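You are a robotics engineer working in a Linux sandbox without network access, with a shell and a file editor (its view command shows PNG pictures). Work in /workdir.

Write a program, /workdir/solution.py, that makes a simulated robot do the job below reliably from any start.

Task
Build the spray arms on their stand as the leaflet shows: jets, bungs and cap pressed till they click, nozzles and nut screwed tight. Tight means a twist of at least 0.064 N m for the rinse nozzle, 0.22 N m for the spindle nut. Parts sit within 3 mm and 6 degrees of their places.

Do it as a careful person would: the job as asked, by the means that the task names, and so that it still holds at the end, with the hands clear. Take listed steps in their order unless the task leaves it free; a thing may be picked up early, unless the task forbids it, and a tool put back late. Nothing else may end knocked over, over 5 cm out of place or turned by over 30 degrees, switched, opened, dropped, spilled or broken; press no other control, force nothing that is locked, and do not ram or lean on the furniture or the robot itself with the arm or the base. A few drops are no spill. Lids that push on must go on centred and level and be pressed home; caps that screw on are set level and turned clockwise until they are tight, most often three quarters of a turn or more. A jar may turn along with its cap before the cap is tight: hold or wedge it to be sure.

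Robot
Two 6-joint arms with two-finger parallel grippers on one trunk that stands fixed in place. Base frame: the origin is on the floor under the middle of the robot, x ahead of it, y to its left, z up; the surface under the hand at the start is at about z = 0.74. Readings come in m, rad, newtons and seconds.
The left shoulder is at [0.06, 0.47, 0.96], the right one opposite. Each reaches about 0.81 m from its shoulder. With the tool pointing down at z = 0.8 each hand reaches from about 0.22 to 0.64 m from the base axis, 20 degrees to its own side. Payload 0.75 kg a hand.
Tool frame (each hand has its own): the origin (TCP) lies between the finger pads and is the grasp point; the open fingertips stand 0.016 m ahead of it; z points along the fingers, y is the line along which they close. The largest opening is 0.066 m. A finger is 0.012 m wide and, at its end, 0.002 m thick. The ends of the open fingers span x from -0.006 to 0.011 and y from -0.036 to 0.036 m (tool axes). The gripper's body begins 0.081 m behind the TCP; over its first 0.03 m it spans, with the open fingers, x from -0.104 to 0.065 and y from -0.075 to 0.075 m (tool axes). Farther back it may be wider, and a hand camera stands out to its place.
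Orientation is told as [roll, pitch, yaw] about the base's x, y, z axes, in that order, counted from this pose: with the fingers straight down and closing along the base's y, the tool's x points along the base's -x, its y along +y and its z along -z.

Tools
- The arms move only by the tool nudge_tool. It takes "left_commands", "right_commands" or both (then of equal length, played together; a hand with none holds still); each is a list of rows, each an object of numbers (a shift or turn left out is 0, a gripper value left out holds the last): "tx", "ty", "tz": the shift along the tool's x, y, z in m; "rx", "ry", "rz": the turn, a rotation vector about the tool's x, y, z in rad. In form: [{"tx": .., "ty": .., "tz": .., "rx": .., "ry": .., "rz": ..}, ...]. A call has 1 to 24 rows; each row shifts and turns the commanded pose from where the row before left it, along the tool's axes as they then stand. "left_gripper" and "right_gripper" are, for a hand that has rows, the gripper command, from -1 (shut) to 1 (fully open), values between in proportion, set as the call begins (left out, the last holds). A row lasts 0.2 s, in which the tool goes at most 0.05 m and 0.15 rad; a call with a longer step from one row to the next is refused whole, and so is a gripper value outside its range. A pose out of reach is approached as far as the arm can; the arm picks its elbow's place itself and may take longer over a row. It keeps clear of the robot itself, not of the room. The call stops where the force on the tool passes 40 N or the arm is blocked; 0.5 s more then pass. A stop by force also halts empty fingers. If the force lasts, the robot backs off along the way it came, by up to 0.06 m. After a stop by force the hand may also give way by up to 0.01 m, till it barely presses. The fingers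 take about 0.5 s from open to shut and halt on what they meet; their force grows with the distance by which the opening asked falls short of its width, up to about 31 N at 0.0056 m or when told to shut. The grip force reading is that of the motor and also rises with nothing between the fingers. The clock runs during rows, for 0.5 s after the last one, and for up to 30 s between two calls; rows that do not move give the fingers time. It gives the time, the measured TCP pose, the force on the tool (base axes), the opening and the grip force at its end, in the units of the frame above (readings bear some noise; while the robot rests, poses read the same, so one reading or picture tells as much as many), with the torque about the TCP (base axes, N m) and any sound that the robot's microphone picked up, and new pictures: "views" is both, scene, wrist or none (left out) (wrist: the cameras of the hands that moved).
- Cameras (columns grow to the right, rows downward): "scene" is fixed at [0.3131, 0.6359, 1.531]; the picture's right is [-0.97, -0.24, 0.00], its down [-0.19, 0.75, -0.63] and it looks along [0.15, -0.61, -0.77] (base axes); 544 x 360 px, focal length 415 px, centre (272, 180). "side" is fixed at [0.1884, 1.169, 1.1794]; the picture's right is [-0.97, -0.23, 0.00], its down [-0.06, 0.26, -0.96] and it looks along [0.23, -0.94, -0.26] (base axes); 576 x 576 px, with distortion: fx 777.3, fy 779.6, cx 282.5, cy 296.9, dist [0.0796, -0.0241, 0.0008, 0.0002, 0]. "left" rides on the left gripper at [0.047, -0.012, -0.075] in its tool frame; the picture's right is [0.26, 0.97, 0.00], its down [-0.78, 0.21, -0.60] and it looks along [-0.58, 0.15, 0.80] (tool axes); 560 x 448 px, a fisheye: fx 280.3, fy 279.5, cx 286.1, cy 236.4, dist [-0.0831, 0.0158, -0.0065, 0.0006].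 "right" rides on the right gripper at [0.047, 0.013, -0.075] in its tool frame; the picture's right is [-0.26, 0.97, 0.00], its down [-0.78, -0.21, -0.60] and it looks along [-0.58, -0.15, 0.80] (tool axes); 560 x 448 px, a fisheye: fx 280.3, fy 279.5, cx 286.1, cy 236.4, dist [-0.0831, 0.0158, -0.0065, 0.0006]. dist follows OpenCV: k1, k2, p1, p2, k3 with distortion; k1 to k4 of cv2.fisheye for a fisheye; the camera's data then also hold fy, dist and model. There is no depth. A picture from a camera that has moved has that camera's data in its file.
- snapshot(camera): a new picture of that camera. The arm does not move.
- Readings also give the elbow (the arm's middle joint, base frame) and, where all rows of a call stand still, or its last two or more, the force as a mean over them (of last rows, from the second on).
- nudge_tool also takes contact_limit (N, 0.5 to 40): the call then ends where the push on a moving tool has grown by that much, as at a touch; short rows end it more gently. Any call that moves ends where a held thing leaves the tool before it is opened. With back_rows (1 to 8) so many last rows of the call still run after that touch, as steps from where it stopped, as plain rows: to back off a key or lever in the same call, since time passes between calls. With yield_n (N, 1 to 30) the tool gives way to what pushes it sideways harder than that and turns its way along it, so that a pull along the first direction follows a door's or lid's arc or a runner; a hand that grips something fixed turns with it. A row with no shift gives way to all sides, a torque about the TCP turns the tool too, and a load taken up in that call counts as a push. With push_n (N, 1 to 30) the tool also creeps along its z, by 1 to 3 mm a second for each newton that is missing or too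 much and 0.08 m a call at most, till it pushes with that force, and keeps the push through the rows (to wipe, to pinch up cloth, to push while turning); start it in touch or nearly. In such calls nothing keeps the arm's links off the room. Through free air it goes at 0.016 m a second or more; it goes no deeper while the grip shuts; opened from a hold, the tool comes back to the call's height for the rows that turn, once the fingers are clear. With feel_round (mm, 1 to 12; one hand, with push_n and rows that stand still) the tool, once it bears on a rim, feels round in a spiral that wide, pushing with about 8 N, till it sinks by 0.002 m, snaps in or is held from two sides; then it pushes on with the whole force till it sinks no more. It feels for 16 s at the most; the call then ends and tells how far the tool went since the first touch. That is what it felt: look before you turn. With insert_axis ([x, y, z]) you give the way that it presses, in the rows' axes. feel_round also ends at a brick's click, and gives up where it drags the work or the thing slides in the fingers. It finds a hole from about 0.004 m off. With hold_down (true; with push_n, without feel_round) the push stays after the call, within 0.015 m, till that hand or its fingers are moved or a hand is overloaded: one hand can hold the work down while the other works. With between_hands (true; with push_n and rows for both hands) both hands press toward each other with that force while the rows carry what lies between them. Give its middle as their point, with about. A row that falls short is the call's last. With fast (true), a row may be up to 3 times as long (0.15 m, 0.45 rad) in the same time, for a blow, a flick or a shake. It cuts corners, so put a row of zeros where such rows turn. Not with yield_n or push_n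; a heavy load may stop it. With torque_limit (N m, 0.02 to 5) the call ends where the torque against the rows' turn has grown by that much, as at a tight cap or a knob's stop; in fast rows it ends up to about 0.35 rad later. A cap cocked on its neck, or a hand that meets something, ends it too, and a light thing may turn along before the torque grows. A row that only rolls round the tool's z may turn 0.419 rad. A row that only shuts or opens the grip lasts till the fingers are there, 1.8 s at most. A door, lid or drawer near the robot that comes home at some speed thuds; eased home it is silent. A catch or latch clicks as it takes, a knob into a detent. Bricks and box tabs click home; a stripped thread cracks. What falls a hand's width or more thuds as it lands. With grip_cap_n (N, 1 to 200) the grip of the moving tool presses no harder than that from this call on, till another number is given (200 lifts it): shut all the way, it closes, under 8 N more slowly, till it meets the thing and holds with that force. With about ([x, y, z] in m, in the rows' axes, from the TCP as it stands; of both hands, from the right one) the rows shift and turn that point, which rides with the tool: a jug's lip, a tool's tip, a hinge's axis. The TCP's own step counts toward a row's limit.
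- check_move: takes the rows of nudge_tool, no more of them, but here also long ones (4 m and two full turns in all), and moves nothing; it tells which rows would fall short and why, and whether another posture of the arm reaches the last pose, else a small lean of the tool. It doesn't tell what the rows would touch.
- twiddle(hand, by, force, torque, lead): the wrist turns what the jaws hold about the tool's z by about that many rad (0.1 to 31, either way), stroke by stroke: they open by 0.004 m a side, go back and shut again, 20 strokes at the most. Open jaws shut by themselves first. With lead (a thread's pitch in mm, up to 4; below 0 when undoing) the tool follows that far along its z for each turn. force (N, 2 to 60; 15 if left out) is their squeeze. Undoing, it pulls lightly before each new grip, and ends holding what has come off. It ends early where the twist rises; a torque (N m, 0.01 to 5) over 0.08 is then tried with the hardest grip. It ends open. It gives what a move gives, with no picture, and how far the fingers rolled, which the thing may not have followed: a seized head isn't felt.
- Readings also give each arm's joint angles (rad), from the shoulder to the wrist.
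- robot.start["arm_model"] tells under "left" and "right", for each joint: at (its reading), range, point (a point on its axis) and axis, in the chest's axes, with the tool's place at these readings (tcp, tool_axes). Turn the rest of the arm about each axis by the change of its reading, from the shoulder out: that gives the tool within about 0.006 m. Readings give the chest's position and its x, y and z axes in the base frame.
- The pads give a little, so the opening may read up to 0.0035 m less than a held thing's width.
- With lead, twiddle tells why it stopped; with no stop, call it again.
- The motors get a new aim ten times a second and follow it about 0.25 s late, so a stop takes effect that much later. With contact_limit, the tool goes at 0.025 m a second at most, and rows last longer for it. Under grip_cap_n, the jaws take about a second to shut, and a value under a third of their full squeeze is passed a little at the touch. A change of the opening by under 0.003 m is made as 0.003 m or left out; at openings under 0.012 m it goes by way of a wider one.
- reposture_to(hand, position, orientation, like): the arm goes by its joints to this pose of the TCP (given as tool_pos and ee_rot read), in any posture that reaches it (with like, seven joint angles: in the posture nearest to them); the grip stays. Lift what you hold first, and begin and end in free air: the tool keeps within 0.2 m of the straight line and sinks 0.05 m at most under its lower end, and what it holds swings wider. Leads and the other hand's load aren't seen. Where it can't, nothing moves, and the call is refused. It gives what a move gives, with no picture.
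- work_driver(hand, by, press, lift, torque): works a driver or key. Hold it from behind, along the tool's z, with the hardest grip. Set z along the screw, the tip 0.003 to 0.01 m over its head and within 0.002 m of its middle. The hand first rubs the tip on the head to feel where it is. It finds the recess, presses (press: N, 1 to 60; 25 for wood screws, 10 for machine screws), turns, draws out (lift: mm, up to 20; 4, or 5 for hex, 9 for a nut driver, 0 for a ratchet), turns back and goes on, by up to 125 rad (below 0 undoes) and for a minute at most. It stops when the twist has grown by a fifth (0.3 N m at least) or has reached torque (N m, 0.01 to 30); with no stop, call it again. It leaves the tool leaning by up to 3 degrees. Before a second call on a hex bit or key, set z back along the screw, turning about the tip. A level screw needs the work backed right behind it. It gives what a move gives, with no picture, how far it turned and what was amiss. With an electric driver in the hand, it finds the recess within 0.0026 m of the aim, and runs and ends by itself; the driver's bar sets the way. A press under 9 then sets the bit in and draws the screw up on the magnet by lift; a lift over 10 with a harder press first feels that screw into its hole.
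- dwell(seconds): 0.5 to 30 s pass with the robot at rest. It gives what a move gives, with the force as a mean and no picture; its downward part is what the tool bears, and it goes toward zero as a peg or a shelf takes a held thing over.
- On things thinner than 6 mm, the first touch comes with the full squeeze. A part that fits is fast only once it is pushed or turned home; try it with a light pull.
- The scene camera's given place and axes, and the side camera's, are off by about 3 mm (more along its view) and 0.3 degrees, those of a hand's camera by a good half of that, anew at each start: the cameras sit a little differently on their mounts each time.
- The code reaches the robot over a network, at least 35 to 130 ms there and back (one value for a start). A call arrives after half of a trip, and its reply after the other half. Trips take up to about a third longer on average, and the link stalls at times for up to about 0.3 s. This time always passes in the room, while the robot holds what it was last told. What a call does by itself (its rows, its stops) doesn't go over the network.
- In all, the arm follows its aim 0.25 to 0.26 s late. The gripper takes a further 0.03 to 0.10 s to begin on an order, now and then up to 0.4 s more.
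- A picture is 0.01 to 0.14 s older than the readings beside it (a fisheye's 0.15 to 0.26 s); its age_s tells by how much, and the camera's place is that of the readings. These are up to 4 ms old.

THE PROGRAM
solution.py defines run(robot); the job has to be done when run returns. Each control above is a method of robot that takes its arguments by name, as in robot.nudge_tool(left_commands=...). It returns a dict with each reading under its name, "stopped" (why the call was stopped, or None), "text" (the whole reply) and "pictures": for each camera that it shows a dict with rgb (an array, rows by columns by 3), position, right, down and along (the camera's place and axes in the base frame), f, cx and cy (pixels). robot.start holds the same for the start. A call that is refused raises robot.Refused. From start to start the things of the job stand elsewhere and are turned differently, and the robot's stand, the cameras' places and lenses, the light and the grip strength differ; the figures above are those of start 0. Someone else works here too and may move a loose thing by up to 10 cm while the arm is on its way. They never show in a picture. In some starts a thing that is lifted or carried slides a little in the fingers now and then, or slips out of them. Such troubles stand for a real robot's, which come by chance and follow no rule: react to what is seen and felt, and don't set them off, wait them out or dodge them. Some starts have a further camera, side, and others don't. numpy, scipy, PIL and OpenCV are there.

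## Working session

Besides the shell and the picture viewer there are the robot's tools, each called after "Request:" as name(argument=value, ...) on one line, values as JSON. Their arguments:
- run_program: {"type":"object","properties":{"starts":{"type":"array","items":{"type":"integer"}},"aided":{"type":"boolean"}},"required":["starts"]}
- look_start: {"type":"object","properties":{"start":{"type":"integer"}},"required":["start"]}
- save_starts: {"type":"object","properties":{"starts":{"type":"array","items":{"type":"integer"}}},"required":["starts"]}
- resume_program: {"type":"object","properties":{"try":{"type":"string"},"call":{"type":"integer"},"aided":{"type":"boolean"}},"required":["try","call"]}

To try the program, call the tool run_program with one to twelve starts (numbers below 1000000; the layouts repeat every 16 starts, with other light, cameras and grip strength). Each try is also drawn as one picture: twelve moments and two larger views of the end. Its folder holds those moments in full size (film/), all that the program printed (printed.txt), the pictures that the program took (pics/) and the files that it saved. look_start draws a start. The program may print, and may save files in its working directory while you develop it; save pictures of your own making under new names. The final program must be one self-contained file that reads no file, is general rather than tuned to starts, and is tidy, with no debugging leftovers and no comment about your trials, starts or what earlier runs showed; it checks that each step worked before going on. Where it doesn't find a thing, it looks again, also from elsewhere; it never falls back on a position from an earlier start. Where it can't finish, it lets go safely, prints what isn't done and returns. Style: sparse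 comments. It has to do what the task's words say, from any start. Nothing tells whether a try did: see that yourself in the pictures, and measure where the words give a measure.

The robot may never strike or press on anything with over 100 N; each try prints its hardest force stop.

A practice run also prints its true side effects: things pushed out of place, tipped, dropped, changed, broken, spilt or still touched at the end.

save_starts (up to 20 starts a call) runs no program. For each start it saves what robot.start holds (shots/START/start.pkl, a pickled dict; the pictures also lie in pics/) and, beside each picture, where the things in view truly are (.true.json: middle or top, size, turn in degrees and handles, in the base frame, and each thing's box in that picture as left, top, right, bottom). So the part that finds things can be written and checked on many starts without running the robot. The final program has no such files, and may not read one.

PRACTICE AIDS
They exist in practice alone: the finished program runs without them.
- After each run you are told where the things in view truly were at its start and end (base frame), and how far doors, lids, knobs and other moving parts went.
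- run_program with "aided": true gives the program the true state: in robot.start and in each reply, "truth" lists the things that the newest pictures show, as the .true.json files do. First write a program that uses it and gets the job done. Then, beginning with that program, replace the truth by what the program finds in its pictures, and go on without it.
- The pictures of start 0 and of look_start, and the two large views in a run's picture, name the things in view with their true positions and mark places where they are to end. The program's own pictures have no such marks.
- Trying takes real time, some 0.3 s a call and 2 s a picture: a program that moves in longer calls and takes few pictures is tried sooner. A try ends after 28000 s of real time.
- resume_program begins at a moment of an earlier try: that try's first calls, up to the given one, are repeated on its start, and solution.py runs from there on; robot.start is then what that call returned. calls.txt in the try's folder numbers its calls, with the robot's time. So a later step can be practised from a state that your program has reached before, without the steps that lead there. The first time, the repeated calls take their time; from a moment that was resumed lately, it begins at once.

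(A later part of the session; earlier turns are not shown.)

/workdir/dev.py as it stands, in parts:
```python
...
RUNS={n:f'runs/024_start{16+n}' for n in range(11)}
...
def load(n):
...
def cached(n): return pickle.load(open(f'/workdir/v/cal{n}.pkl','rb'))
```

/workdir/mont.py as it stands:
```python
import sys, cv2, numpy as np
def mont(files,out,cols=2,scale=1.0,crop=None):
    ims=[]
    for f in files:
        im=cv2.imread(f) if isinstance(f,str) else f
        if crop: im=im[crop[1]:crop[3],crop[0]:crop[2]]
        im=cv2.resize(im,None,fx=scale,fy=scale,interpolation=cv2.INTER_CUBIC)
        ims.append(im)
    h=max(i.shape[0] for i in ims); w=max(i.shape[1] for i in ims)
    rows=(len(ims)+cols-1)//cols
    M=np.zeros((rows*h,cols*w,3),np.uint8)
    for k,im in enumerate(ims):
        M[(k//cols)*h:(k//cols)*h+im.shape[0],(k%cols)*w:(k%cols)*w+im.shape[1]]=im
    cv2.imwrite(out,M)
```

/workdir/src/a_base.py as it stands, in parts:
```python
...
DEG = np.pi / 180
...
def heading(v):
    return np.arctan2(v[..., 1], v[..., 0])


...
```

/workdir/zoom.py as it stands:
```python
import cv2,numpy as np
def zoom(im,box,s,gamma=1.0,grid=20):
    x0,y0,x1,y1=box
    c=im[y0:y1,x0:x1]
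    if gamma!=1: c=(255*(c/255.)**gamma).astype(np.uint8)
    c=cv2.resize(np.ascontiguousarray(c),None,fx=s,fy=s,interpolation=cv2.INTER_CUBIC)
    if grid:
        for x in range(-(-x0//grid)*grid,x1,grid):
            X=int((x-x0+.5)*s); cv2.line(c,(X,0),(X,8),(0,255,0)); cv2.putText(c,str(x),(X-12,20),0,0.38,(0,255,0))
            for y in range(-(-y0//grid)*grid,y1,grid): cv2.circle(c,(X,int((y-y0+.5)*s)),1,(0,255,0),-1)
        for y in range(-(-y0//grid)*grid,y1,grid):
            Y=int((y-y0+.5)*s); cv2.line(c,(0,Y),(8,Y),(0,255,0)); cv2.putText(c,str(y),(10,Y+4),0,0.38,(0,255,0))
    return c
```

```bash
cd /workdir && cat exp/tools.py exp/common.py exp/s1.py exp/e12.py exp/e13.py
```

```text
STATES=[]
PAD=np.array([3,0,10])*MM
def brief(r):
    return ' | '.join(l for l in r['text'].split('\n') if not l.startswith(('left_','right_','chest','stops so','left joints','right joints','truth')))[:700]
def state(a,tag):
    r=a.reply; h=a.side
    say(tag,'p',a.pose[:3,3]*1e3,'w %.1f g %.1f'%(a.opening*1e3,r[h+'_grip_force']),'F',r.get(h+'_mean force',r[h+'_contact_force']),'T',r[h+'_ft_torque'],'lead',np.round((a.aim-a.q)*1e3),brief(r)[:600]); STATES.append((a.side,a.q.copy(),a.aim.copy(),r[h+'_contact_force'],r[h+'_ft_torque'],tag)); pickle.dump(STATES,open('states.pkl','wb'))
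KINDS={k.name:k for k in(JET,BUNG,NOZZLE,RING,SPACER,NUT,CAP,WIDE,NARROW)}; NAME={id(k.shape):k.name for k in KINDS.values()}
class Lab:
    def __init__(s,robot,n):
        s.robot=robot; s.arms=[Arm(robot,h) for h in('left','right')]; s.L,s.R=s.arms
        for a,c in zip(s.arms,pickle.load(open(f'/workdir/calib{n}.pkl','rb'))): a.offsets,a.trim,a.mount=c
        s.off=np.array({0:(-.002,.002,0),9:(.008,-.010,0),13:(.001,-.0015,0)}[n])
        s.base=stand_shape(); s.on={'stand':[],'wide':None,'narrow':None}; s.held=None
        t=true_of(robot.start,'stand'); s.truth=robot.start['truth']; s.n=n
        if t: s.stand=flat(*(t[0]['centre']+s.off)[:2],TABLE,t[0]['yaw']*DEG)
    def save(s):
        d={k:v for k,v in s.__dict__.items() if k not in('robot','arms','L','R','base')}
        d['held']=s.held and (s.held[0].name,s.held[1]); d['on']={k:v and [(NAME[id(sh)],p) for sh,p in v] for k,v in s.on.items()}
        A=[{k:(v.__dict__ if k=='chain' else v) for k,v in a.__dict__.items() if k not in('robot',)} for a in s.arms]
        pickle.dump((d,A),open('state.pkl','wb')); pickle.dump(SHOTS,open('shots.pkl','wb'))
    @staticmethod
    def load(robot,run):
        d,A=pickle.load(open(f'/workdir/runs/{run}/state.pkl','rb')); s=Lab.__new__(Lab); s.__dict__.update(d); s.robot=robot; s.arms=[]; s.base=stand_shape()
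        s.held=s.held and (KINDS[s.held[0]],s.held[1]); s.on={k:v and [(KINDS[n].shape,p) for n,p in v] for k,v in s.on.items()}
        for x in A:
            a=Arm.__new__(Arm); a.__dict__.update(x); a.chain=Chain.__new__(Chain); a.chain.__dict__.update(x['chain']); a.robot=robot; s.arms.append(a); a.bias=a.bias*getattr(s,'v2',0)
        s.L,s.R=s.arms; s.v2=1; return s
    def things(s,name): return [frame(np.array([*t['centre'][:2],t['foot_top_z'][0]])+s.off,turn(EZ*wrap(t['yaw']*DEG,np.pi))) for t in s.truth if name in t['name'] and t['tilt']<5]
    def up(s,a,z,**k):
        T=a.pose; T[2,3]=max(T[2,3],z)
        while a.chain.slack(a.joints(T))<0 : T[:3,3]-=.005*unit((T[:3,3]-a.chain.shoulder)*(1,1,0))
        return T
    def go(s,a,T,z=.90,**k):
        U=s.up(a,z); V=T.copy(); V[2,3]=max(z,T[2,3]); path=[]
        if U[2,3]>a.pose[2,3]+.002: path+=a.line(U,.04)
        path+=a.arc(V,start=path[-1] if path else None)
        if V[2,3]>T[2,3]+.002: path+=a.line(T,.025,start=V)
        a.follow(path,**k)
    def park(s,a): s.go(a,tool_at((.3,.33 if a.side=='left' else -.33,.93),0))
    def see(s,a,spread=(.004,.015),tag='see'):
        e=a.eye(); keep(a,tag); items=[(s.base.with_parts(s.on['stand']),lambda x:np.eye(4))]
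        if s.on['wide'] is not None: items.append((WIDE.shape.with_parts(s.on['wide']),lambda x:flat(x[6],x[7],.031+x[12],x[8])))
        if s.on['narrow'] is not None: items.append((NARROW.shape.with_parts(s.on['narrow']),lambda x:flat(x[9],x[10],.070+x[13],x[11]+np.pi/2)))
        S=s.stand; W=lambda x:inv(moved(e.T,x[:6]))@S
        held=[(s.held[0].shape,inv(a.mount)@s.held[1])] if s.held else []
        sights=[Sight(e,sh,lambda x,l=l:W(x)@l(x),lambda x,sh=sh:[(o,W(x)@m(x)) for o,m in items if o is not sh]+held) for sh,l in items]
        f=Fit(sights,[spread[0]]*3+[spread[1]]*3+[.0005,.0005,.015]*2+[.002]*2).search().refine()
        s.frames=[e.T@W(f.x)@l(f.x) for _,l in items]; F=s.frames[0]
        say('  see',round(f.share,2),f.count,f.x*1e3); s.stand=flat(*F[:2,3],TABLE,heading(F[:3,0]))
        return s.frames
    def find(s,a,kind,T,spread=(.004,.004,.0012,.01,.01,.01)):
        e=a.eye(); keep(a,kind.name); C=frame(EZ*kind.height/2)
        f=Fit([Sight(e,kind.shape,lambda x:inv(e.T)@moved(T@C,x)@inv(C))],spread).search().refine()
        say('  find',kind.name,round(f.share,2),f.count,f.x*1e3); return moved(T@C,f.x)@inv(C)
    def inhand(s,a,pitch=.06):
        kind,H=s.held; e=a.eye(); keep(a,'held '+kind.name); C=frame(EZ*kind.hold)
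        f=Fit([Sight(e,kind.shape,lambda x:inv(a.mount)@moved(H@C,x)@inv(C))],[.002,.0007,.002,.015,pitch,.015]).search().refine()
        s.held=(kind,moved(H@C,f.x)@inv(C)); say('  held',kind.name,round(f.share,2),f.count,f.x*1e3,'sd',np.sqrt(np.diag(f.cov))*1e3)
    def pick(s,a,kind,T,R,spread=(.004,.004,.0012,.01,.01,.01),force=31,hold=None,extra=.014,PAD=PAD):
        hold=hold or kind.hold
        G=lambda T:frame(apply(T,EZ*hold)-R@PAD,R)
        s.go(a,moved(G(T),np.r_[0,0,.03,0,0,0]),opening=min(kind.width+extra,.066),look=True,rest=2)
        T=s.find(a,kind,T,spread)
        if kind.length: R=turn(EZ*wrap(heading(T[:3,0])-heading(R[:,0]),np.pi))@R
        a.follow(a.line(G(T),.008)); say('  first',(apply(T,EZ*hold)-apply(a.pose,PAD))*1e3); m=a.settle(PAD,apply(T,EZ*hold),(.001,.001)); say('  settled',m*1e3)
        s.held=(kind,inv(a.pose)@T); a.grip(max(0,kind.width-force/31*.0056) if force<31 else 0); state(a,'gripped')
        a.weight={'wide arm':4.6,'narrow arm':2.0}.get(kind.name,0)
        s.held[1][1,3]-=apply(s.held[1],EZ*hold)[1]
        a.follow(a.line(moved(a.pose,np.r_[0,0,.03,0,0,0]),.008),look=True,rest=2); state(a,'lifted'); s.inhand(a)
    def hover(s,a,where,R,gap_=.012):
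        kind,H=s.held; R=turn_between(R@H[:3,2],EZ)@R
        s.go(a,frame(where()+EZ*gap_-R@H[:3,3],R),z=.915,look=True,rest=2); s.inhand(a,.03); s.see(a)
    def lower(s,a,goal,tol=.0005,speed=.004):
        kind,H=s.held; R=a.pose[:3,:3]; R=turn_between(R@H[:3,2],EZ)@R
        a.follow(a.line(frame(goal-R@H[:3,3],R),speed)); say('  first',(goal-apply(a.pose,H[:3,3]))*1e3)
        if tol: say('  settled',a.settle(H[:3,3],goal,(tol,.001))*1e3,a.reply['time'])
    def tip(s,a): return apply(a.pose,s.held[1][:3,3])
    def release(s,a,more=.008,z=.03,look=True):
        a.grip(min(s.held[0].width+more,.066)); state(a,'released'); s.held=None; a.weight=0
        a.follow(a.line(s.up(a,a.pose[2,3]+z),.01),look=look,rest=2); state(a,'off')
        if look: keep(a,'after')
    def press(s,a,forces,point=PAD):
        base=a.aim.copy(); J=a.chain.jacobian(a.q+a.offsets,apply(a.pose,point))
        for F in forces:
            aim=base+J[2]*-F/a.STIFFNESS; a.send(split(a.chain,a.aim,[(a.aim+aim)/2,aim,aim,aim])); state(a,'press %g'%F)
    def drag(s,a,shift):
        a.follow(a.line(moved(a.pose,np.r_[shift,0,0,0]),.01),learn=False); state(a,'dragged')
def radial(a,p): return heading(np.array(p)-a.chain.shoulder)
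def reach(a,p,least=0,point=PAD,yaw=0):
    for tilt in np.arange(least,1,.02):
        T=tool_at(p,radial(a,p)+yaw,tilt); T[:3,3]-=T[:3,:3]@point
        if a.chain.slack(a.joints(T))>.05: return T[:3,:3]

def which(robot):
    c=true_of(robot.start,'stand')[0]['centre']; return {460:0,493:9,514:13}[round(c[0]*1e3)]
def reach_along(a,p,way,least=0):
    for tilt in np.arange(least,1,.02):
        for w in (way,way+np.pi):
            T=tool_at(p,w,tilt); T[:3,3]-=T[:3,:3]@PAD
            if a.chain.slack(a.joints(T))>.1 and along(w)@along(radial(a,p))>-.2: return T[:3,:3]
def haul(s,a,goal):
    F=8
    for k in range(12):
        p=apply(a.pose,PAD); miss=(goal-p)*(1,1,0)
        if norm(miss)<.005: break
        step=min(norm(miss),.025); d=unit(miss); T=frame(p+d*step+EZ*(goal-p)[2]-s.Rh@PAD,s.Rh); q=a.joints(T,a.q); aim=q+a.bias+a.give(q,d*F+EZ*(9+2*(s.n==0)),PAD)
        try: a.send(split(a.chain,a.aim,[a.aim+(aim-a.aim)*t for t in(.3,.6,1)]))
        except Trouble as e: say(e)
        got=(apply(a.pose,PAD)-p)@d; state(a,'haul %.0f %.0f F %.0f'%(step*1e3,got*1e3,F))
        F=np.clip(F+150*(step-got),3,14)
    a.follow([a.q]*2,learn=False); state(a,'relaxed')
def feel(s,a,push,wide=4,rows=2,**k):
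    R=a.pose[:3,:3]; t0=a.reply['time']
    if wide: k['feel_round']=wide
    try: a.send([a.aim]*rows,push_n=push,insert_axis=(R.T@-EZ).tolist(),**k)
    except Trouble as e: say(e)
    a.aim=a.q+a.lead(a.q); a.lean=np.zeros(6); state(a,'feel %.1fs'%(a.reply['time']-t0))
def sink(s,a,dz,rows=2):
    a.creep(s.held[1][:3,3],-EZ*dz,rows)
def resync(a,q=None):
    q=a.q if q is None else q; aim=q+a.lead(q); T=a.chain.pose(aim); t0=a.reply['time']
    r=a.robot.reposture_to(hand=a.side,position=T[:3,3].tolist(),orientation=Rotation.from_matrix(T[:3,:3]@DOWN.T).as_euler('xyz').tolist(),like=list(a.reply[a.side+'_joint angles']))
    a.take(r); a.aim=aim; a.lean=np.zeros(6); state(a,'resync %.1fs'%(r['time']-t0))
def insert(s,a,h,depth,wide=4,gap_=.005,rigid=None):
    tip=lambda t:say('  tip',t,(s.tip(a)-h)*1e3)
    if rigid is None: s.lower(a,h+EZ*gap_,.001)
    else:
        a.follow(a.line(frame(h+EZ*gap_,rigid)@inv(s.held[1]),.005)); say('  settled',a.settle(s.held[1][:3,3],h+EZ*gap_,(.001,.002))*1e3)
    tip('above'); sink(s,a,gap_+depth,3); tip('sunk')
    if s.tip(a)[2]>h[2]-.002:
        feel(s,a,8,wide); tip('felt'); a.sync()
def spindle(s,a,seat,rigid=False):
    F=s.frames[0]; H=s.held[1]; Rr=None
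    if rigid:
        Rr=F[:3,:3]@turn(EZ*np.pi/2); Rr=Rr if (a.pose@H)[:3,0]@Rr[:,0]>0 else Rr@turn(EZ*np.pi)
    insert(s,a,apply(F,(0,0,.121)),.006,rigid=Rr)
    for k in range(4):
        z=s.tip(a)[2]-F[2,3]
        if z<seat+.002: break
        to=max(seat-.002,.083 if z>.088 else 0); T=a.pose@H; T[:3,3]=apply(F,(0,0,to))
        a.follow(a.line(T@inv(H),.008),learn=False); state(a,'down %.3f'%(s.tip(a)[2]-F[2,3]))
        if z>.088 and s.tip(a)[2]-F[2,3]>.089: feel(s,a,8,3); a.sync()
def roll(a,by,**k):
    n=int(abs(by)/.4)+1; kw={}
    if k.pop('look',False): kw['views']='wrist'
    a.take(a.robot.nudge_tool(**{a.side+'_commands':[{'rz':by/n}]*n+[{'rz':0.}]*k.pop('rest',0)},**k,**kw)); a.aim=a.aim+np.r_[0,0,0,0,0,by]
def near_truth(a,name,p):
    T=[t for t in a.reply.get('truth',[]) if name in t['name'] and norm(np.array(t['centre'][:2])-p[:2])<.03]
    return T and (T[0]['centre'][2],T[0]['yaw'],T[0]['tilt'])
def swing(a,P,R0,t0,t1,step=.3):
    q=a.q; path=[]
    for t in np.linspace(t0,t1,int(abs(t1-t0)/step)+2)[1:]:
        R=turn(-EZ*t)@R0; q=a.joints(frame(P-R@PAD,R),q); path.append(q)
    return path
def strokes(s,a,kind,P,R0,half,forces,parts=2,look=False,width=None,push=3):
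    def log(t):
        r=a.reply; F=np.array(r[a.side+'_contact_force']); T=r[a.side+'_ft_torque'][2]+np.cross(a.pose[:3,3]-apply(a.pose,PAD),F)[2]
        say(t,'off',np.round((apply(a.pose,PAD)-P)*1e3,1),'F',F,'T %.2f'%T,'w %.1f g %.1f'%(a.opening*1e3,r[a.side+'_grip_force']),'lead5 %.0f'%((a.aim-a.q)[5]*1e3),near_truth(a,kind.name,P) or '',brief(r))
    now=wrap(heading(R0[:,1])-heading(a.pose[:3,1])); width=width or kind.width-.001
    for F in forces:
        a.follow(swing(a,P,R0,now,-half),fast=True,opening=width+.011); log('back'); a.settle(PAD,P,(.002,.0015),2)
        a.grip(max(width-F/31*.0056,0)); log('shut %g'%F); ts=np.linspace(-half,half,parts+1)
        for t0,t1 in zip(ts,ts[1:]): a.follow(swing(a,P,R0,t0,t1),fast=True,learn=False,push=push,look=look and t1==half); log(' turn')
        a.grip(width+.011); now=half
import pickle,time
np.set_printoptions(precision=2,suppress=True,linewidth=200)
SHOTS=[]
LOG=open('log.txt','w')
def say(*a):
    print(*a,file=LOG,flush=True)
def keep(a,tag=''):
    p=a.reply['pictures'][a.side]
    SHOTS.append(dict(tag=tag,side=a.side,q=a.q.copy(),opening=a.opening,mount=a.mount.copy(),T=a.pose@a.mount,pic={k:p[k] for k in('rgb','dist','f','fy','cx','cy')},truth=a.reply.get('truth')))
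def tool_at(p,yaw,tilt=0.0,toward=None):
    toward=yaw if toward is None else toward
    return frame(p,turn(np.cross(along(toward),EZ)*tilt)@turn(EZ*yaw)@DOWN)
def true_of(reply,name):
    return [t for t in reply['truth'] if name in t['name']]
def calibrate(robot,n=8):
    arms=[Arm(robot,s) for s in('left','right')]
    t=true_of(robot.start,'stand')[0]
    cal=Calibration(arms,flat(*t['centre'][:2],TABLE,t['yaw']*DEG)); cal.spread[24:]=[.002,.002,.02]; cal.cov=np.diag(cal.spread**2)
    shape=stand_shape(); rng=np.random.default_rng(1)
    for a,sg in zip(arms,(1,-1)):
        eyes=[a.eye()]
        a.follow(a.arc(tool_at((0.33,sg*0.27,0.95),0)),opening=0.03,look=True,rest=4); eyes.append(a.eye())
        a.mount,share=fit_mount(eyes); say(a.side,'mount',share,gap(a.mount,eyes[0].mount)*1e3)
    for a,sg in zip(arms,(1,-1)):
        S=cal.stand[:3,3]; az=heading(S-a.chain.shoulder); k=0
        for back,side,z,yaw,tilt,toward in ((.1,0,.93,0,.1,0),(.08,.08,.90,.9,.25,.9),(.08,-.08,.90,-.9,.25,-.9),(.06,0,.9,0,.5,0),(.22,0,.9,1.2,-.2,0),(.2,.1,.88,-.5,.3,1.),(.2,-.1,.88,.5,.3,-1.),(.3,0,.86,-1.3,0,0))[:n]:
            for extra in np.arange(0,.3,.02):
                T=tool_at((S-along(az)*(back+extra)+along(az+np.pi/2)*side)*(1,1,0)+EZ*z,az+yaw,tilt,az+toward)
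                if a.chain.slack(a.joints(T))>0.03: break
            a.follow(a.arc(T),opening=0.066,look=True,rest=2); e=a.eye()
            f=Fit([Sight(e,shape,lambda x:inv(moved(e.T,x))@cal.stand)],cal.doubt(a)).search().refine()
            if f.share>0.55 and f.count>60: cal.add(a,moved(e.T,f.x),f.cov)
            say(a.side,'cal',round(f.share,2),f.count,f.x*1e3,a.offsets*1e3); keep(a,'cal')
        a.follow(a.arc(tool_at((0.33,sg*0.3,0.95),0)))
    say('misses',np.array(cal.misses),'stand',cal.x[24:]*[1e3,1e3,57.3],[gap(a.trim,np.eye(4))*1e3 for a in arms])
    for s in SHOTS:
        a=arms[s['side']=='right']; s['T']=a.pose_at(s['q'])@a.mount
    return arms,cal
import pickle
np.set_printoptions(precision=2,suppress=True,linewidth=200)
LOG=open('log.txt','w')
def say(*a): print(*a,file=LOG,flush=True)
def outlook(a,P,d,yaw,tilt):
    Y,Tl=grid(yaw+np.arange(-1.5,1.5,.1),np.arange(-.5,.9,.05)); T=tool_at(np.array(P),attitude(Y,Tl),EZ*d); q=a.joints(T)
    cost=(Y-yaw)**2+4*(Tl-tilt)**2+100*((a.chain.slack(q)<.12)|(T[:,2,3]<.885)|(T[:,0,3]>.55))
    return T[cost.argmin()]
def run(robot):
    arms=[Arm(robot,s) for s in('left','right')]; D=[('start',None,robot.start)]
    def shot(a,T,tag,opening=.066):
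        a.follow(a.arc(T),opening=opening,look=True,rest=2); D.append((tag,a.side,a.reply)); return a.eye()
    for a,sg in zip(arms,(1,-1)):
        eyes=[a.eye()]; a.sync(); eyes.append(shot(a,frame((.33,sg*.33,.97),DOWN),'park',.03)); say('mount',fit_mount(a,eyes))
    r=robot.start; p=r['pictures']['scene']; e=Eye(p,camera_pose(p))
    sc,T=plates(e,(.11,.11),(-1,0,.8))[0]; best=None
    for k in range(2):
        U=T@frame(R=spin(2,k*np.pi/2)); f=Fit([Sight(e,STAND.shape,lambda x:inv(e.T)@moved(U,x))],[.005,.005,.003,.005,.005,.03]).search().refine(); say('scene',sc,f.share,f.x*1e3)
        if not best or f.share>best[0]: best=(f.share,moved(U,f.x))
    cal=Calibration(arms); stand=Thing(STAND,flat(*best[1][:2,3],TABLE,heading(best[1][:3,0]))); cal.add_mark(stand,.006)
    for a,sg in zip(arms,(1,-1)):
        rad=lambda P:heading(np.array(P)-a.chain.shoulder)
        views=[(stand.T[:3,3]+EZ*.03,d,y,t) for d,y,t in((.2,0,.2),(.15,.9,.3),(.15,-.9,.3))]
        views+=[((x,sg*y,TABLE),.17,w*sg,t) for x,y,w,t in((.34,.07,.7,0),(.56,.12,.3,.3),(.55,.26,-.6,.2),(.53,.44,.5,.1),(.35,.44,-.9,0),(.36,.25,1.0,-.1))]
        for P,d,y,t in views:
            e=shot(a,outlook(a,P,d,rad(P)+y,t),'view'); s=cal.sight(e,stand,.55); cal.solve(); say(a.side,round(s,2),a.offsets*1e3,a.reply['time'])
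        a.follow(a.arc(frame((.3,sg*.36,.97),DOWN)))
    say(np.array(cal.misses),cal.x[24:]); pickle.dump(D,open('D.pkl','wb'))
def run(robot):
    s=Lab.load(robot,'021_start9'); L,R=s.arms; top=lambda:apply(s.stand,(0,0,.122)); V=lambda y,t=0:tool_at((0,0,0),y,t)[:3,:3]
    def log(a,t,P):
        r=a.reply; F=np.array(r[a.side+'_contact_force']); T=r[a.side+'_ft_torque'][2]+np.cross(a.pose[:3,3]-apply(a.pose,PAD),F)[2]
        say(t,'off',np.round((apply(a.pose,PAD)-P)*1e3,1),'F',F,'T %.2f'%T,'w %.1f g %.1f'%(a.opening*1e3,r[a.side+'_grip_force']),'lead',np.round((a.aim-a.q)*1e3),brief(r))
    def sw(a,P,R0,t0,t1,dz=0):
        q=a.q; path=[]; n=int(abs(t1-t0)/.42)+1
        for k in range(1,n+1):
            Rr=turn(-EZ*(t0+(t1-t0)*k/n))@R0; q=a.joints(frame(P-EZ*dz*k/n-Rr@PAD,Rr),q); q[5]=q[5] if not path else path[-1][5]+wrap(q[5]-path[-1][5]); path.append(q)
        return path
    try:
        a=R; az=radial(R,top()); z=.0997; R0=V(az); now=wrap(heading(R0[:,1])-heading(a.pose[:3,1])); half=2.7
        say('q',a.q,a.joints(frame(top(),R0)))
        for k in range(9):
            P=apply(s.frames[0],(0,0,z+.0075)); 
            a.follow(sw(a,P,R0,now,-half),fast=True,opening=.045); log(a,'back',P); a.settle(PAD,P,(.002,.0015),2)
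            a.grip(.029 if k<5 else 0); log(a,'shut',P)
            for t0,t1 in ((-half,0),(0,half)): a.follow(sw(a,P-EZ*.0007*(t0==0),R0,t0,t1,.0007),fast=True,learn=False,push=1); log(a,' turn',P)
            a.grip(.045); now=half; z=max(z-.0014,.092)
            if k%3==2:
                R.follow(R.line(moved(R.pose,np.r_[0,0,.02,0,0,0]),.01),look=True,rest=2); s.see(R); T=s.find(R,NUT,s.frames[0]@frame((0,0,z)),(.0007,.0007,.003,.05,.05,.01))
                z=gap(T,s.frames[0])[2]; say('nut z',z*1e3,R.reply['time'],[ (t['name'],t['centre'],t['yaw']) for t in R.reply['truth'] if 'stand' in t['name'] or 'arm' in t['name']])
                R.follow(R.line(moved(R.pose,np.r_[0,0,-.02,0,0,0]),.01))
    except (Trouble,robot.Refused) as e: say(e)
    finally: s.save()
def run(robot):
    s=Lab.load(robot,'022_start9'); L,R=s.arms; top=lambda:apply(s.stand,(0,0,.122)); V=lambda y,t=0:tool_at((0,0,0),y,t)[:3,:3]
    try:
        R.take(robot.start); R.sync(); R.grip(.05); R.follow(R.line(moved(R.pose,np.r_[0,0,.05,0,0,0]),.02),look=True,rest=2); s.see(R,(.01,.015))
        T=s.find(R,NUT,s.frames[0]@frame((0,0,.095)),(.0007,.0007,.003,.05,.05,.01))
        s.pick(R,CAP,frame((.498,-.285,.743)),V(.5),hold=.009,force=20)
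        az=radial(R,top()); s.hover(R,top,V(az)); h=apply(s.frames[0],(0,0,.121)); s.h=h
        s.lower(R,h+EZ*.005); a=R
        for k in range(3): sink(s,R,.005); state(R,'cap'); say('tip',(s.tip(R)-h)*1e3)
        base=a.aim.copy()
        for F in (4,8,12,16,20,24,28):
            aim=base+a.give(a.q,-EZ*F,PAD); a.send(split(a.chain,a.aim,[(a.aim+aim)/2,aim,aim]),look=True); keep(a,'pressing'); state(a,'press %d %.1f'%(F,(s.tip(a)-h)[2]*1e3))
            if a.sounds: break
        a.send(split(a.chain,a.aim,[base,base])); s.release(a); s.see(a); s.find(a,CAP,s.frames[0]@frame((0,0,.108)),(.0005,.0005,.003,.03,.03,.01))
        for k,(back,z,tilt) in enumerate(((.13,.88,.7),)):
            a.follow(a.arc(tool_at(top()*(1,1,0)-along(az)*back+EZ*z,az,tilt)),opening=.066,look=True,rest=2); keep(a,'side')
    except (Trouble,robot.Refused) as e: say(e)
    finally: s.save()
```

```bash
cd /workdir && cat c3.py c2.py dev.py build.py
```

```text
from dev import *
def prep(n):
    arms,eyes,scene,stand,trays,last,tr=cached(n); w=World()
    stand.kind=STAND; w.stand=stand
    for t in trays: t.kind=TRAYS[int(t.T[1,3]<0)]
    w.trays=trays
    for a in arms:
        E=[e for e in eyes if e.arm is a]; g=colour_gain(E[1:],stand)
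        for e in E: e.gain=g
    return arms,eyes,w,tr
if __name__=='__main__':
  for n in map(int,sys.argv[1:]):
    t0=time.time(); arms,eyes,w,tr=prep(n)
    off=w.stand.T[:3,3]-[t for t in tr if 'stand' in t['name']][0]['centre']; off[2]=0
    w.map_table(eyes); w.find_parts(eyes); out={}
    for p in w.loose:
        kind=p.kind; c=p.middle; tilt=np.arccos(p.T[2,2])/DEG
        m=[t for t in tr if kind.name.split()[0] in t['name'] and norm((c-off-t['centre'])[:2])<.014]
        bad=m and abs(m[0]['tilt']-tilt)>20
        out.setdefault(kind,[]).append(('%d/%d'%(p.fit.share*100,p.fit.cover*10) if hasattr(p,'fit') else '')+('' if tilt<8 else 't%d'%tilt)+('' if m else '?')+('BAD%d'%m[0]['tilt'] if bad else ''))
    print(n,'%.0fs'%(time.time()-t0),len(w.loose),' '.join(k.name[:3]+':'+','.join(v) for k,v in out.items()),flush=True)
    for p in w.loose: p.__dict__.pop('fit',0)
    im=ortho(eyes,.752,.2,.85,-.62,.62,.002,0); P=np.stack(np.meshgrid(np.arange(.2,.85,.002),np.arange(.62,-.62,-.002)),-1)
    im[np.abs(w.lookup(w.inland,P))<.005]=(0,200,0); im[np.abs(w.lookup(w.leeway,P))<.005]=(0,0,255)
    for p in w.loose:
        c=((p.middle[:2]-(.2,.62))/(.002,-.002)).astype(int); cv2.circle(im,tuple(c.tolist()),int(p.kind.width/.004)+3,(255,0,255),1)
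    cv2.imwrite(f'v/o{n}.png',np.rot90(im))
    pickle.dump(([(p.kind.name,p.T) for p in w.loose],w.inland,w.leeway),open(f'v/w{n}.pkl','wb'))
from dev import *
def find_stand(eyes):
    best=None
    for sc,T in plate_places(eyes,STAND,2):
      for k in range(2):
        f=fit_in(eyes,STAND.shape,T@frame(R=spin(2,k*np.pi/2)),[.005,.005,.003,.005,.005,.03])
        if not best or f.share>best.share: best=f
    return best
for n in RUNS:
    t0=time.time(); D,rb,arms,eyes=load(n)
    p=rb.start['pictures']['scene']; e=Eye(p,camera_pose(p)); f=find_stand([e])
    cal=Calibration(arms); stand=Thing(STAND,flat(*f.T[:2,3],TABLE,heading(f.T[:3,0]))); cal.add_mark(stand,.006)
    def fresh():
        for x in eyes+arms[0].first+arms[1].first: x.T=x.arm.pose_at(x.q)@x.arm.mount
    for x in eyes:
        s=cal.sight(x,stand,.55); cal.solve()
        if 0<s<.4:
            fresh(); f=find_stand([x]); print(' refind',f.share,f.T[:2,3])
            if f.share>.6: stand=Thing(STAND,flat(*f.T[:2,3],TABLE,heading(f.T[:3,0]))); cal.add_mark(stand,.01); cal.sight(x,stand,.55); cal.solve()
    fresh(); out=[]; trays=[]
    C=[]
    for sc,T in plate_places(eyes,TRAYS[0],4):
        E=best_views(eyes,T[:3,3],3)
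        f=fit_in(E,tray(np.zeros((0,4))),T,[.004,.004,.002,.005,.005,.03]); C.append((f.share,f.count,sc,f.T,E))
    print(n,*['%.2f %d %.2f |'%c[:3] for c in C])
    C.sort(key=lambda c:-c[0]*min(c[1],150))
    for _,_,_,T,E in C[:2]:
        r=[fit_in(E,kind.shape,T@frame(R=spin(2,k*np.pi)),[.001,.001,.001,.002,.002,.005]) for kind in TRAYS for k in range(2)]
        v=[np.concatenate([s.hit[s.weight==.6] for s in f.sights]).mean() for f in r]
        out.append(f'{T[:2,3]} {np.round(v,2)}'); k=np.argmax(v)
        trays.append(Thing(TRAYS[k//2],flat(*r[k].T[:2,3],TABLE,heading(r[k].T[:3,0]))))
    for t in trays: cal.add_mark(t,.004)
    sh=[[cal.sight(x,t,.5) for x in eyes] for t in trays]; cal.solve(); fresh()
    print('    ',*out,np.round(np.percentile(cal.misses,[50,90,100]),1))
    for x in eyes+arms[0].first+arms[1].first+[e]: x.distances=None
    for a in arms: a.robot=None; a.reply=None
    pickle.dump((arms,eyes,e,stand,trays,D[-1][2]['truth'],truths(D[8:])),open(f'v/cal{n}.pkl','wb'))
import glob,pickle,time,sys
for _f in sorted(glob.glob('/workdir/src/[a-y]*.py')): exec(compile(open(_f).read(),_f,'exec'))
from mont import mont
from zoom import zoom
np.set_printoptions(precision=3,suppress=True,linewidth=200)
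RUNS={n:f'runs/024_start{16+n}' for n in range(11)}
RUNS.update({n:f'runs/025_start{16+n}' for n in range(11,16)}); RUNS[17]='runs/025_start1'
class Fake:
    def __init__(s,start): s.start=start
def load(n):
    D=pickle.load(open(f'/workdir/{RUNS[n]}/D.pkl','rb')); rb=Fake(D[0][2]); arms=[Arm(rb,h) for h in('left','right')]; eyes=[]
    for a in arms:
        e=[a.eye()]; a.take([r for t,h,r in D if t=='park' and h==a.side][0]); e.append(a.eye()); fit_mount(a,e)
        for x in e: x.mask(a.fingers(x.opening)); x.T=a.pose_at(x.q)@a.mount
        a.first=e
    for t,h,r in D:
        if t=='view': a=arms[h=='right']; a.take(r); eyes.append(a.eye())
    return D,rb,arms,eyes
def truths(D):
    out={}
    for t,h,r in D:
        for x in r.get('truth',[]): out[(x['name'],tuple(np.round(x['centre'],2)))]=x
    return list(out.values())
def draw(fit,s=2,box=None,gamma=0.7,eye=None):
    eye=eye or fit.sights[0].eye
    im=eye.rgb[:,:,::-1].astype(np.uint8).copy()
    pts=[]
    for g in fit.sights:
        if g.eye is eye and g.select(fit.x):
            uv=g.pixels(fit.x); o,st=eye.crossings(uv,g.normal,2); hit=((np.abs(o)<1)&(st>5)).any(1); pts+=list(zip(uv,hit))
    if box is None:
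        U=np.array([p[0] for p in pts]) if pts else np.array([[0,0],[560,448]]); box=(*np.maximum(U.min(0)-15,0).astype(int),*np.minimum(U.max(0)+15,eye.size).astype(int))
    if s>20: s=s/max(box[2]-box[0],box[3]-box[1])
    im[(eye.room>0)&(eye.room<1.2)]=(255,128,0)
    c=zoom(im,box,s,gamma,0)
    for uv,hit in pts: cv2.circle(c,tuple(np.round((uv-box[:2]+.5)*s*4-2).astype(int)),4,(0,230,0) if hit else (0,0,255),-1,cv2.LINE_AA,2)
    return c
def bundle(shape_fn,G,free,fits,reaches=(4,3,3,2,2,1.5),which=0,gp=3.0):
    """refine geometry dict G (mm) over fits; sight `which` of each fit uses shape_fn(G)"""
    G=dict(G); n=len(free)
    for reach in reaches:
        sh=shape_fn(G); alt=[shape_fn({**G,k:G[k]+0.01}) for k in free]; data=[]
        for f in fits:
            ss=f.sights if which is None else [f.sights[which]]
            for s in ss: s.shape=sh
            f.refine((reach,))
            rows=[]
            for s in ss:
                if not s.select(f.x): continue
                T=s.pose(f.x); o=inv(T)[:3,3]; P0=sh.edges(o)[0]
                idx=np.array([np.argmin(norm(P0-p,axis=1)) for p in s.P])
                uv,J=s.slopes(f.x,f.steps); J=np.einsum('ij,ijk->ik',s.normal,J)
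                Jg=[]
                for a in alt:
                    Pa=a.edges(o)[0]
                    Jg.append(((s.eye.pixels(apply(T,Pa[idx]))-uv)*s.normal).sum(1)/0.01 if len(Pa)==len(P0) else np.zeros(len(idx)))
                rows.append((J,np.array(Jg).T,s.weight,*s.eye.crossings(uv,s.normal,reach)))
            if rows: data.append([np.concatenate(p) for p in zip(*rows)]+[np.linalg.inv(f.prior),np.zeros(len(f.x)),f.x.copy()])
        dg=np.zeros(n)
        for scale in np.geomspace(.7*reach,max(.2*reach,.45),5):
            H=np.eye(n)/gp**2; b=-dg/gp**2; keep=[];allr=[]
            for d in data:
                J,Jg,W,off,stg,I,dx,_=d; miss=off-(J@dx+Jg@dg)[:,None]; pick=(np.minimum(stg,60)/(1+(miss/scale)**2)).argmax(1); ar=np.arange(len(J))
                r=miss[ar,pick]; w=W*np.clip((stg[ar,pick]-3)/12,0,1)/(1+(r/scale)**2)**2
                A=np.linalg.inv(J.T@(J*w[:,None])+I); B=J.T@(Jg*w[:,None]); c=J.T@(w*r)-I@(d[7]+dx)
                H+=Jg.T@(Jg*w[:,None])-B.T@A@B; b+=Jg.T@(w*r)-B.T@A@c; keep.append((A,B,c)); allr.append(r)
            s_=np.linalg.solve(H,b); dg+=s_
            for d,(A,B,c) in zip(data,keep): d[6]=d[6]+A@(c-B@s_)
        for k,v in zip(free,dg): G[k]+=v
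        allr=np.concatenate(allr)
    print('median |r|',np.median(np.abs(allr)),'inl',np.mean(np.abs(allr)<1))
    print({k:round(float(v),2) for k,v in G.items()}); print('sd',{k:round(float(v),2) for k,v in zip(free,np.sqrt(np.diag(np.linalg.inv(H))))})
    return G
def rect(e,P,half,n=240,gamma=0.7):
    """pinhole-like crop round world point P, upright"""
    o=e.T[:3,3]; z=unit(P-o); x=unit(np.cross(z,EZ)); y=np.cross(z,x); g=np.linspace(-half,half,n)
    W=P+g[None,:,None]*x+g[:,None,None]*y; uv=e.project(W.reshape(-1,3)).reshape(n,n,2).astype(np.float32)
    im=cv2.remap(e.rgb,uv[...,0],uv[...,1],cv2.INTER_CUBIC)
    return (255*(np.clip(im,0,255)/255)**gamma).astype(np.uint8)[:,:,::-1].copy()
def ortho(eyes,z,x0,x1,y0,y1,res=0.0004,grid=0.02):
    xs=np.arange(x0,x1,res); ys=np.arange(y1,y0,-res); W=np.stack([*np.meshgrid(xs,ys),np.full((len(ys),len(xs)),z)],2).reshape(-1,3)
    best=np.full(len(W),-1.); out=np.zeros((len(W),3),np.float32)
    for e in eyes:
        uv=e.project(W).reshape(len(ys),len(xs),2).astype(np.float32); d=e.T[:3,3]-W
        sc=(d[:,2]/norm(d,axis=1))*(cv2.remap(e.room,uv[...,0],uv[...,1],cv2.INTER_LINEAR).ravel()>4)*(apply(inv(e.T),W)[:,2]>0)
        c=cv2.remap(e.rgb,uv[...,0],uv[...,1],cv2.INTER_CUBIC).reshape(-1,3); m=sc>best; out[m]=c[m]; best[m]=sc[m]
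    im=(255*(np.clip(out,0,255)/255)**.7).astype(np.uint8).reshape(len(ys),len(xs),3)[:,:,::-1].copy()
    if grid:
        for x in np.arange(np.ceil(x0/grid)*grid,x1,grid):
            cv2.putText(im,'%d'%round(x*1e3),(int((x-x0)/res)-12,10),0,.35,(0,255,0))
            for y in np.arange(np.ceil(y0/grid)*grid,y1,grid):
                cv2.circle(im,(int((x-x0)/res),int((y1-y)/res)),1,(0,255,0),-1); cv2.putText(im,'%d'%round(y*1e3),(0,int((y1-y)/res)+4),0,.35,(0,255,0))
    return im
def cached(n): return pickle.load(open(f'/workdir/v/cal{n}.pkl','rb'))
import glob,sys
parts=[open(f).read().rstrip('\n')+'\n' for f in sorted(glob.glob('/workdir/src/[a-y]*.py'))]
parts+=[open(f).read() for f in sys.argv[1:]]
open('/workdir/solution.py','w').write('\n\n'.join(parts))
```

View /workdir/start0/pics/000_scene.png

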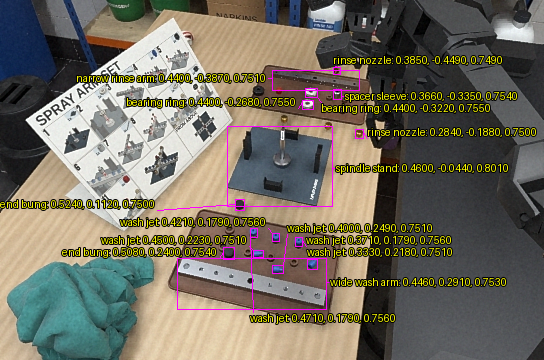

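```bash
cd /workdir && cat > t13.py <<'E'
from dev import *
for n in RUNS:
    arms,eyes,scene,stand,trays,last,tr=cached(n); loose,inl,lee=pickle.load(open(f'v/w{n}.pkl','rb'))
    print(n,'stand',stand.T[:2,3],round(heading(stand.T[:3,0])/DEG),'trays',[(np.round(t.T[:2,3],2).tolist(),round(heading(t.T[:3,0])/DEG)) for t in trays])
    s=''
    for name,T in loose:
        tilt=np.arccos(T[2,2])/DEG
        if name in('jet','bung','nozzle') and tilt<20: continue
        s+=' %s(%d,%d%s)'%(name[:3],T[0,3]*1e3,T[1,3]*1e3,'' if tilt<8 else ' t%d'%tilt+('h%d'%(heading(T[:3,2])/DEG) if tilt<120 else ''))
    print('   ',s)
E
python3 t13.py
```

```text
0 stand [ 0.379 -0.009] 89 trays [([0.44, 0.24], 1), ([0.44, -0.33], 0)]
     wid(439,293) nar(436,-384) jet(321,211 t90h58) jet(383,250 t91h5) jet(433,222 t89h19) noz(381,-436 t90h-87) cap(529,-308) nut(588,-287) rin(435,-265) rin(436,-319) spa(362,-331)
1 stand [0.569 0.018] 69 trays [([0.54, -0.28], 0), ([0.54, 0.28], 0)]
     wid(537,331) nar(536,-338) jet(573,291 t91h170) jet(509,424 t89h138) cap(597,-273) nut(715,-178 t13h32) rin(537,-218) rin(537,-273) spa(419,-248)
2 stand [0.472 0.031] 85 trays [([0.45, -0.28], 0), ([0.45, 0.28], 0)]
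     wid(447,331) nar(445,-338) jet(452,255 t90h134) jet(416,400 t90h-49) noz(340,-141 t179) noz(419,-171 t89h91) cap(493,-263) nut(629,-274) rin(445,-274) rin(446,-218) spa(506,-219)
3 stand [ 0.497 -0.065] 6 trays [([0.45, -0.33], 0), ([0.44, 0.23], -3)]
     wid(438,282) nar(444,-388) jet(382,334 t94h-117) jet(475,372 t91h-80) noz(457,-216 t90h91) noz(382,-287 t90h159) cap(534,-328) nut(708,-332) rin(444,-268) rin(445,-322) spa(505,-268)
4 stand [ 0.481 -0.086] 34 trays [([0.44, 0.2], 1), ([0.44, -0.37], 0)]
     wid(438,248) nar(443,-432) jet(448,198 t90h-174) jet(341,195 t92h141) jet(480,186 t91h46) noz(357,-485 t92h-87) noz(502,-266 t89h93) cap(551,-392) nut(566,-293) rin(442,-314) rin(442,-368) spa(502,-313)
5 stand [0.485 0.007] 175 trays [([0.43, 0.26], 5), ([0.44, -0.28], 0)]
     wid(429,314) nar(440,-336) jet(430,259 t91h-103) jet(371,262 t90h154) jet(417,408 t90h-77) noz(475,-168 t91h89) noz(369,-165 t89h88) cap(480,-252) nut(572,-206) rin(439,-272) rin(440,-217) spa(320,-194)
6 stand [ 0.503 -0.014] 118 trays [([0.49, 0.28], 0), ([0.49, -0.28], 0)]
     wid(489,333) nar(488,-338) jet(379,236 t89h98) jet(492,399 t93h172) cap(549,-272) nut(607,-223) bun(509,403 t88h83) rin(489,-272) rin(490,-218) spa(549,-217)
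7 stand [ 0.471 -0.029] 95 trays [([0.44, 0.23], 0), ([0.44, -0.33], 0)]
     wid(440,279) nar(437,-391) jet(471,341 t90h-1) cap(496,-358) nut(616,-224) rin(437,-272) rin(438,-326) spa(498,-219)
8 stand [0.504 0.072] 5 trays [([0.49, -0.24], -1), ([0.49, 0.32], 0)]
     wid(493,377) nar(486,-292) jet(446,324 t91h-157) jet(532,331 t90h-70) jet(534,445 t178) noz(381,-205 t90h108) noz(450,-180 t91h-17) cap(604,-259) nut(617,-108) rin(488,-173) rin(487,-227) spa(490,-102)
9 stand [ 0.502 -0.018] 8 trays [([0.44, -0.29], -2), ([0.45, 0.27], -1)]
     wid(452,321) nar(437,-350) jet(483,289 t91h-136) jet(478,394 t89h-75) noz(387,-298 t90h-78) noz(402,-430 t178) cap(498,-286) nut(585,-218) rin(438,-285) rin(440,-231) spa(509,-175)
10 stand [ 0.582 -0.017] 90 trays [([0.53, -0.29], -1), ([0.54, 0.28], 0)]
     wid(542,329) nar(529,-345) jet(460,287 t88h158) jet(606,253 t93h146) noz(470,-401 t90h-80) noz(425,-180 t89h93) cap(595,-297) nut(655,-167) rin(531,-226) rin(530,-281) spa(565,-158)
11 stand [ 0.494 -0.023] 93 trays [([0.44, 0.23], 4), ([0.43, -0.33], 0)]
     wid(438,287) nar(431,-384) jet(324,213 t90h49) jet(446,204 t90h123) jet(424,379 t90h-73) cap(491,-319) nut(566,-208) bun(523,120 t90h-97) rin(431,-319) rin(431,-265) spa(482,-270)
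12 stand [ 0.537 -0.03 ] 90 trays [([0.48, 0.23], 0), ([0.48, -0.34], 2)]
     wid(483,283) nar(478,-394) jet(522,256 t91h-93) jet(428,209 t90h-7) jet(443,338 t92h153) cap(538,-313) nut(625,-315) bun(576,250 t174) rin(477,-329) rin(475,-275) spa(538,-183)
13 stand [ 0.515 -0.06 ] 97 trays [([0.44, -0.33], 0), ([0.44, 0.23], 0)]
     wid(440,281) nar(440,-388) jet(358,347 t179) jet(461,353 t90h10) noz(361,-474 t178) cap(522,-309) nut(549,-259) rin(440,-269) rin(441,-323) spa(328,-332)
14 stand [ 0.482 -0.016] 170 trays [([0.44, 0.24], 0), ([0.44, -0.33], 0)]
     wid(443,291) nar(439,-383) jet(340,221 t92h-123) jet(411,212 t91h-178) noz(472,-171 t179) cap(458,-436) nut(577,-334) rin(439,-319) rin(439,-265) spa(499,-265)
15 stand [ 0.614 -0.091] 86 trays [([0.55, 0.17], 3), ([0.54, -0.38], -1)]
     wid(546,219) nar(538,-442) jet(563,194 t90h-100) jet(632,178 t93h-153) jet(528,311 t91h-103) cap(598,-376) nut(732,-318) bun(619,289 t90h94) rin(537,-376) rin(539,-322) spa(599,-322)
17 stand [0.57  0.018] 69 trays [([0.54, -0.28], 0), ([0.54, 0.28], 0)]
     wid(539,331) nar(538,-338) jet(575,291 t92h170) jet(511,424 t90h137) cap(598,-273) nut(716,-177 t14h30) rin(538,-218) rin(538,-273) spa(420,-248)
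```

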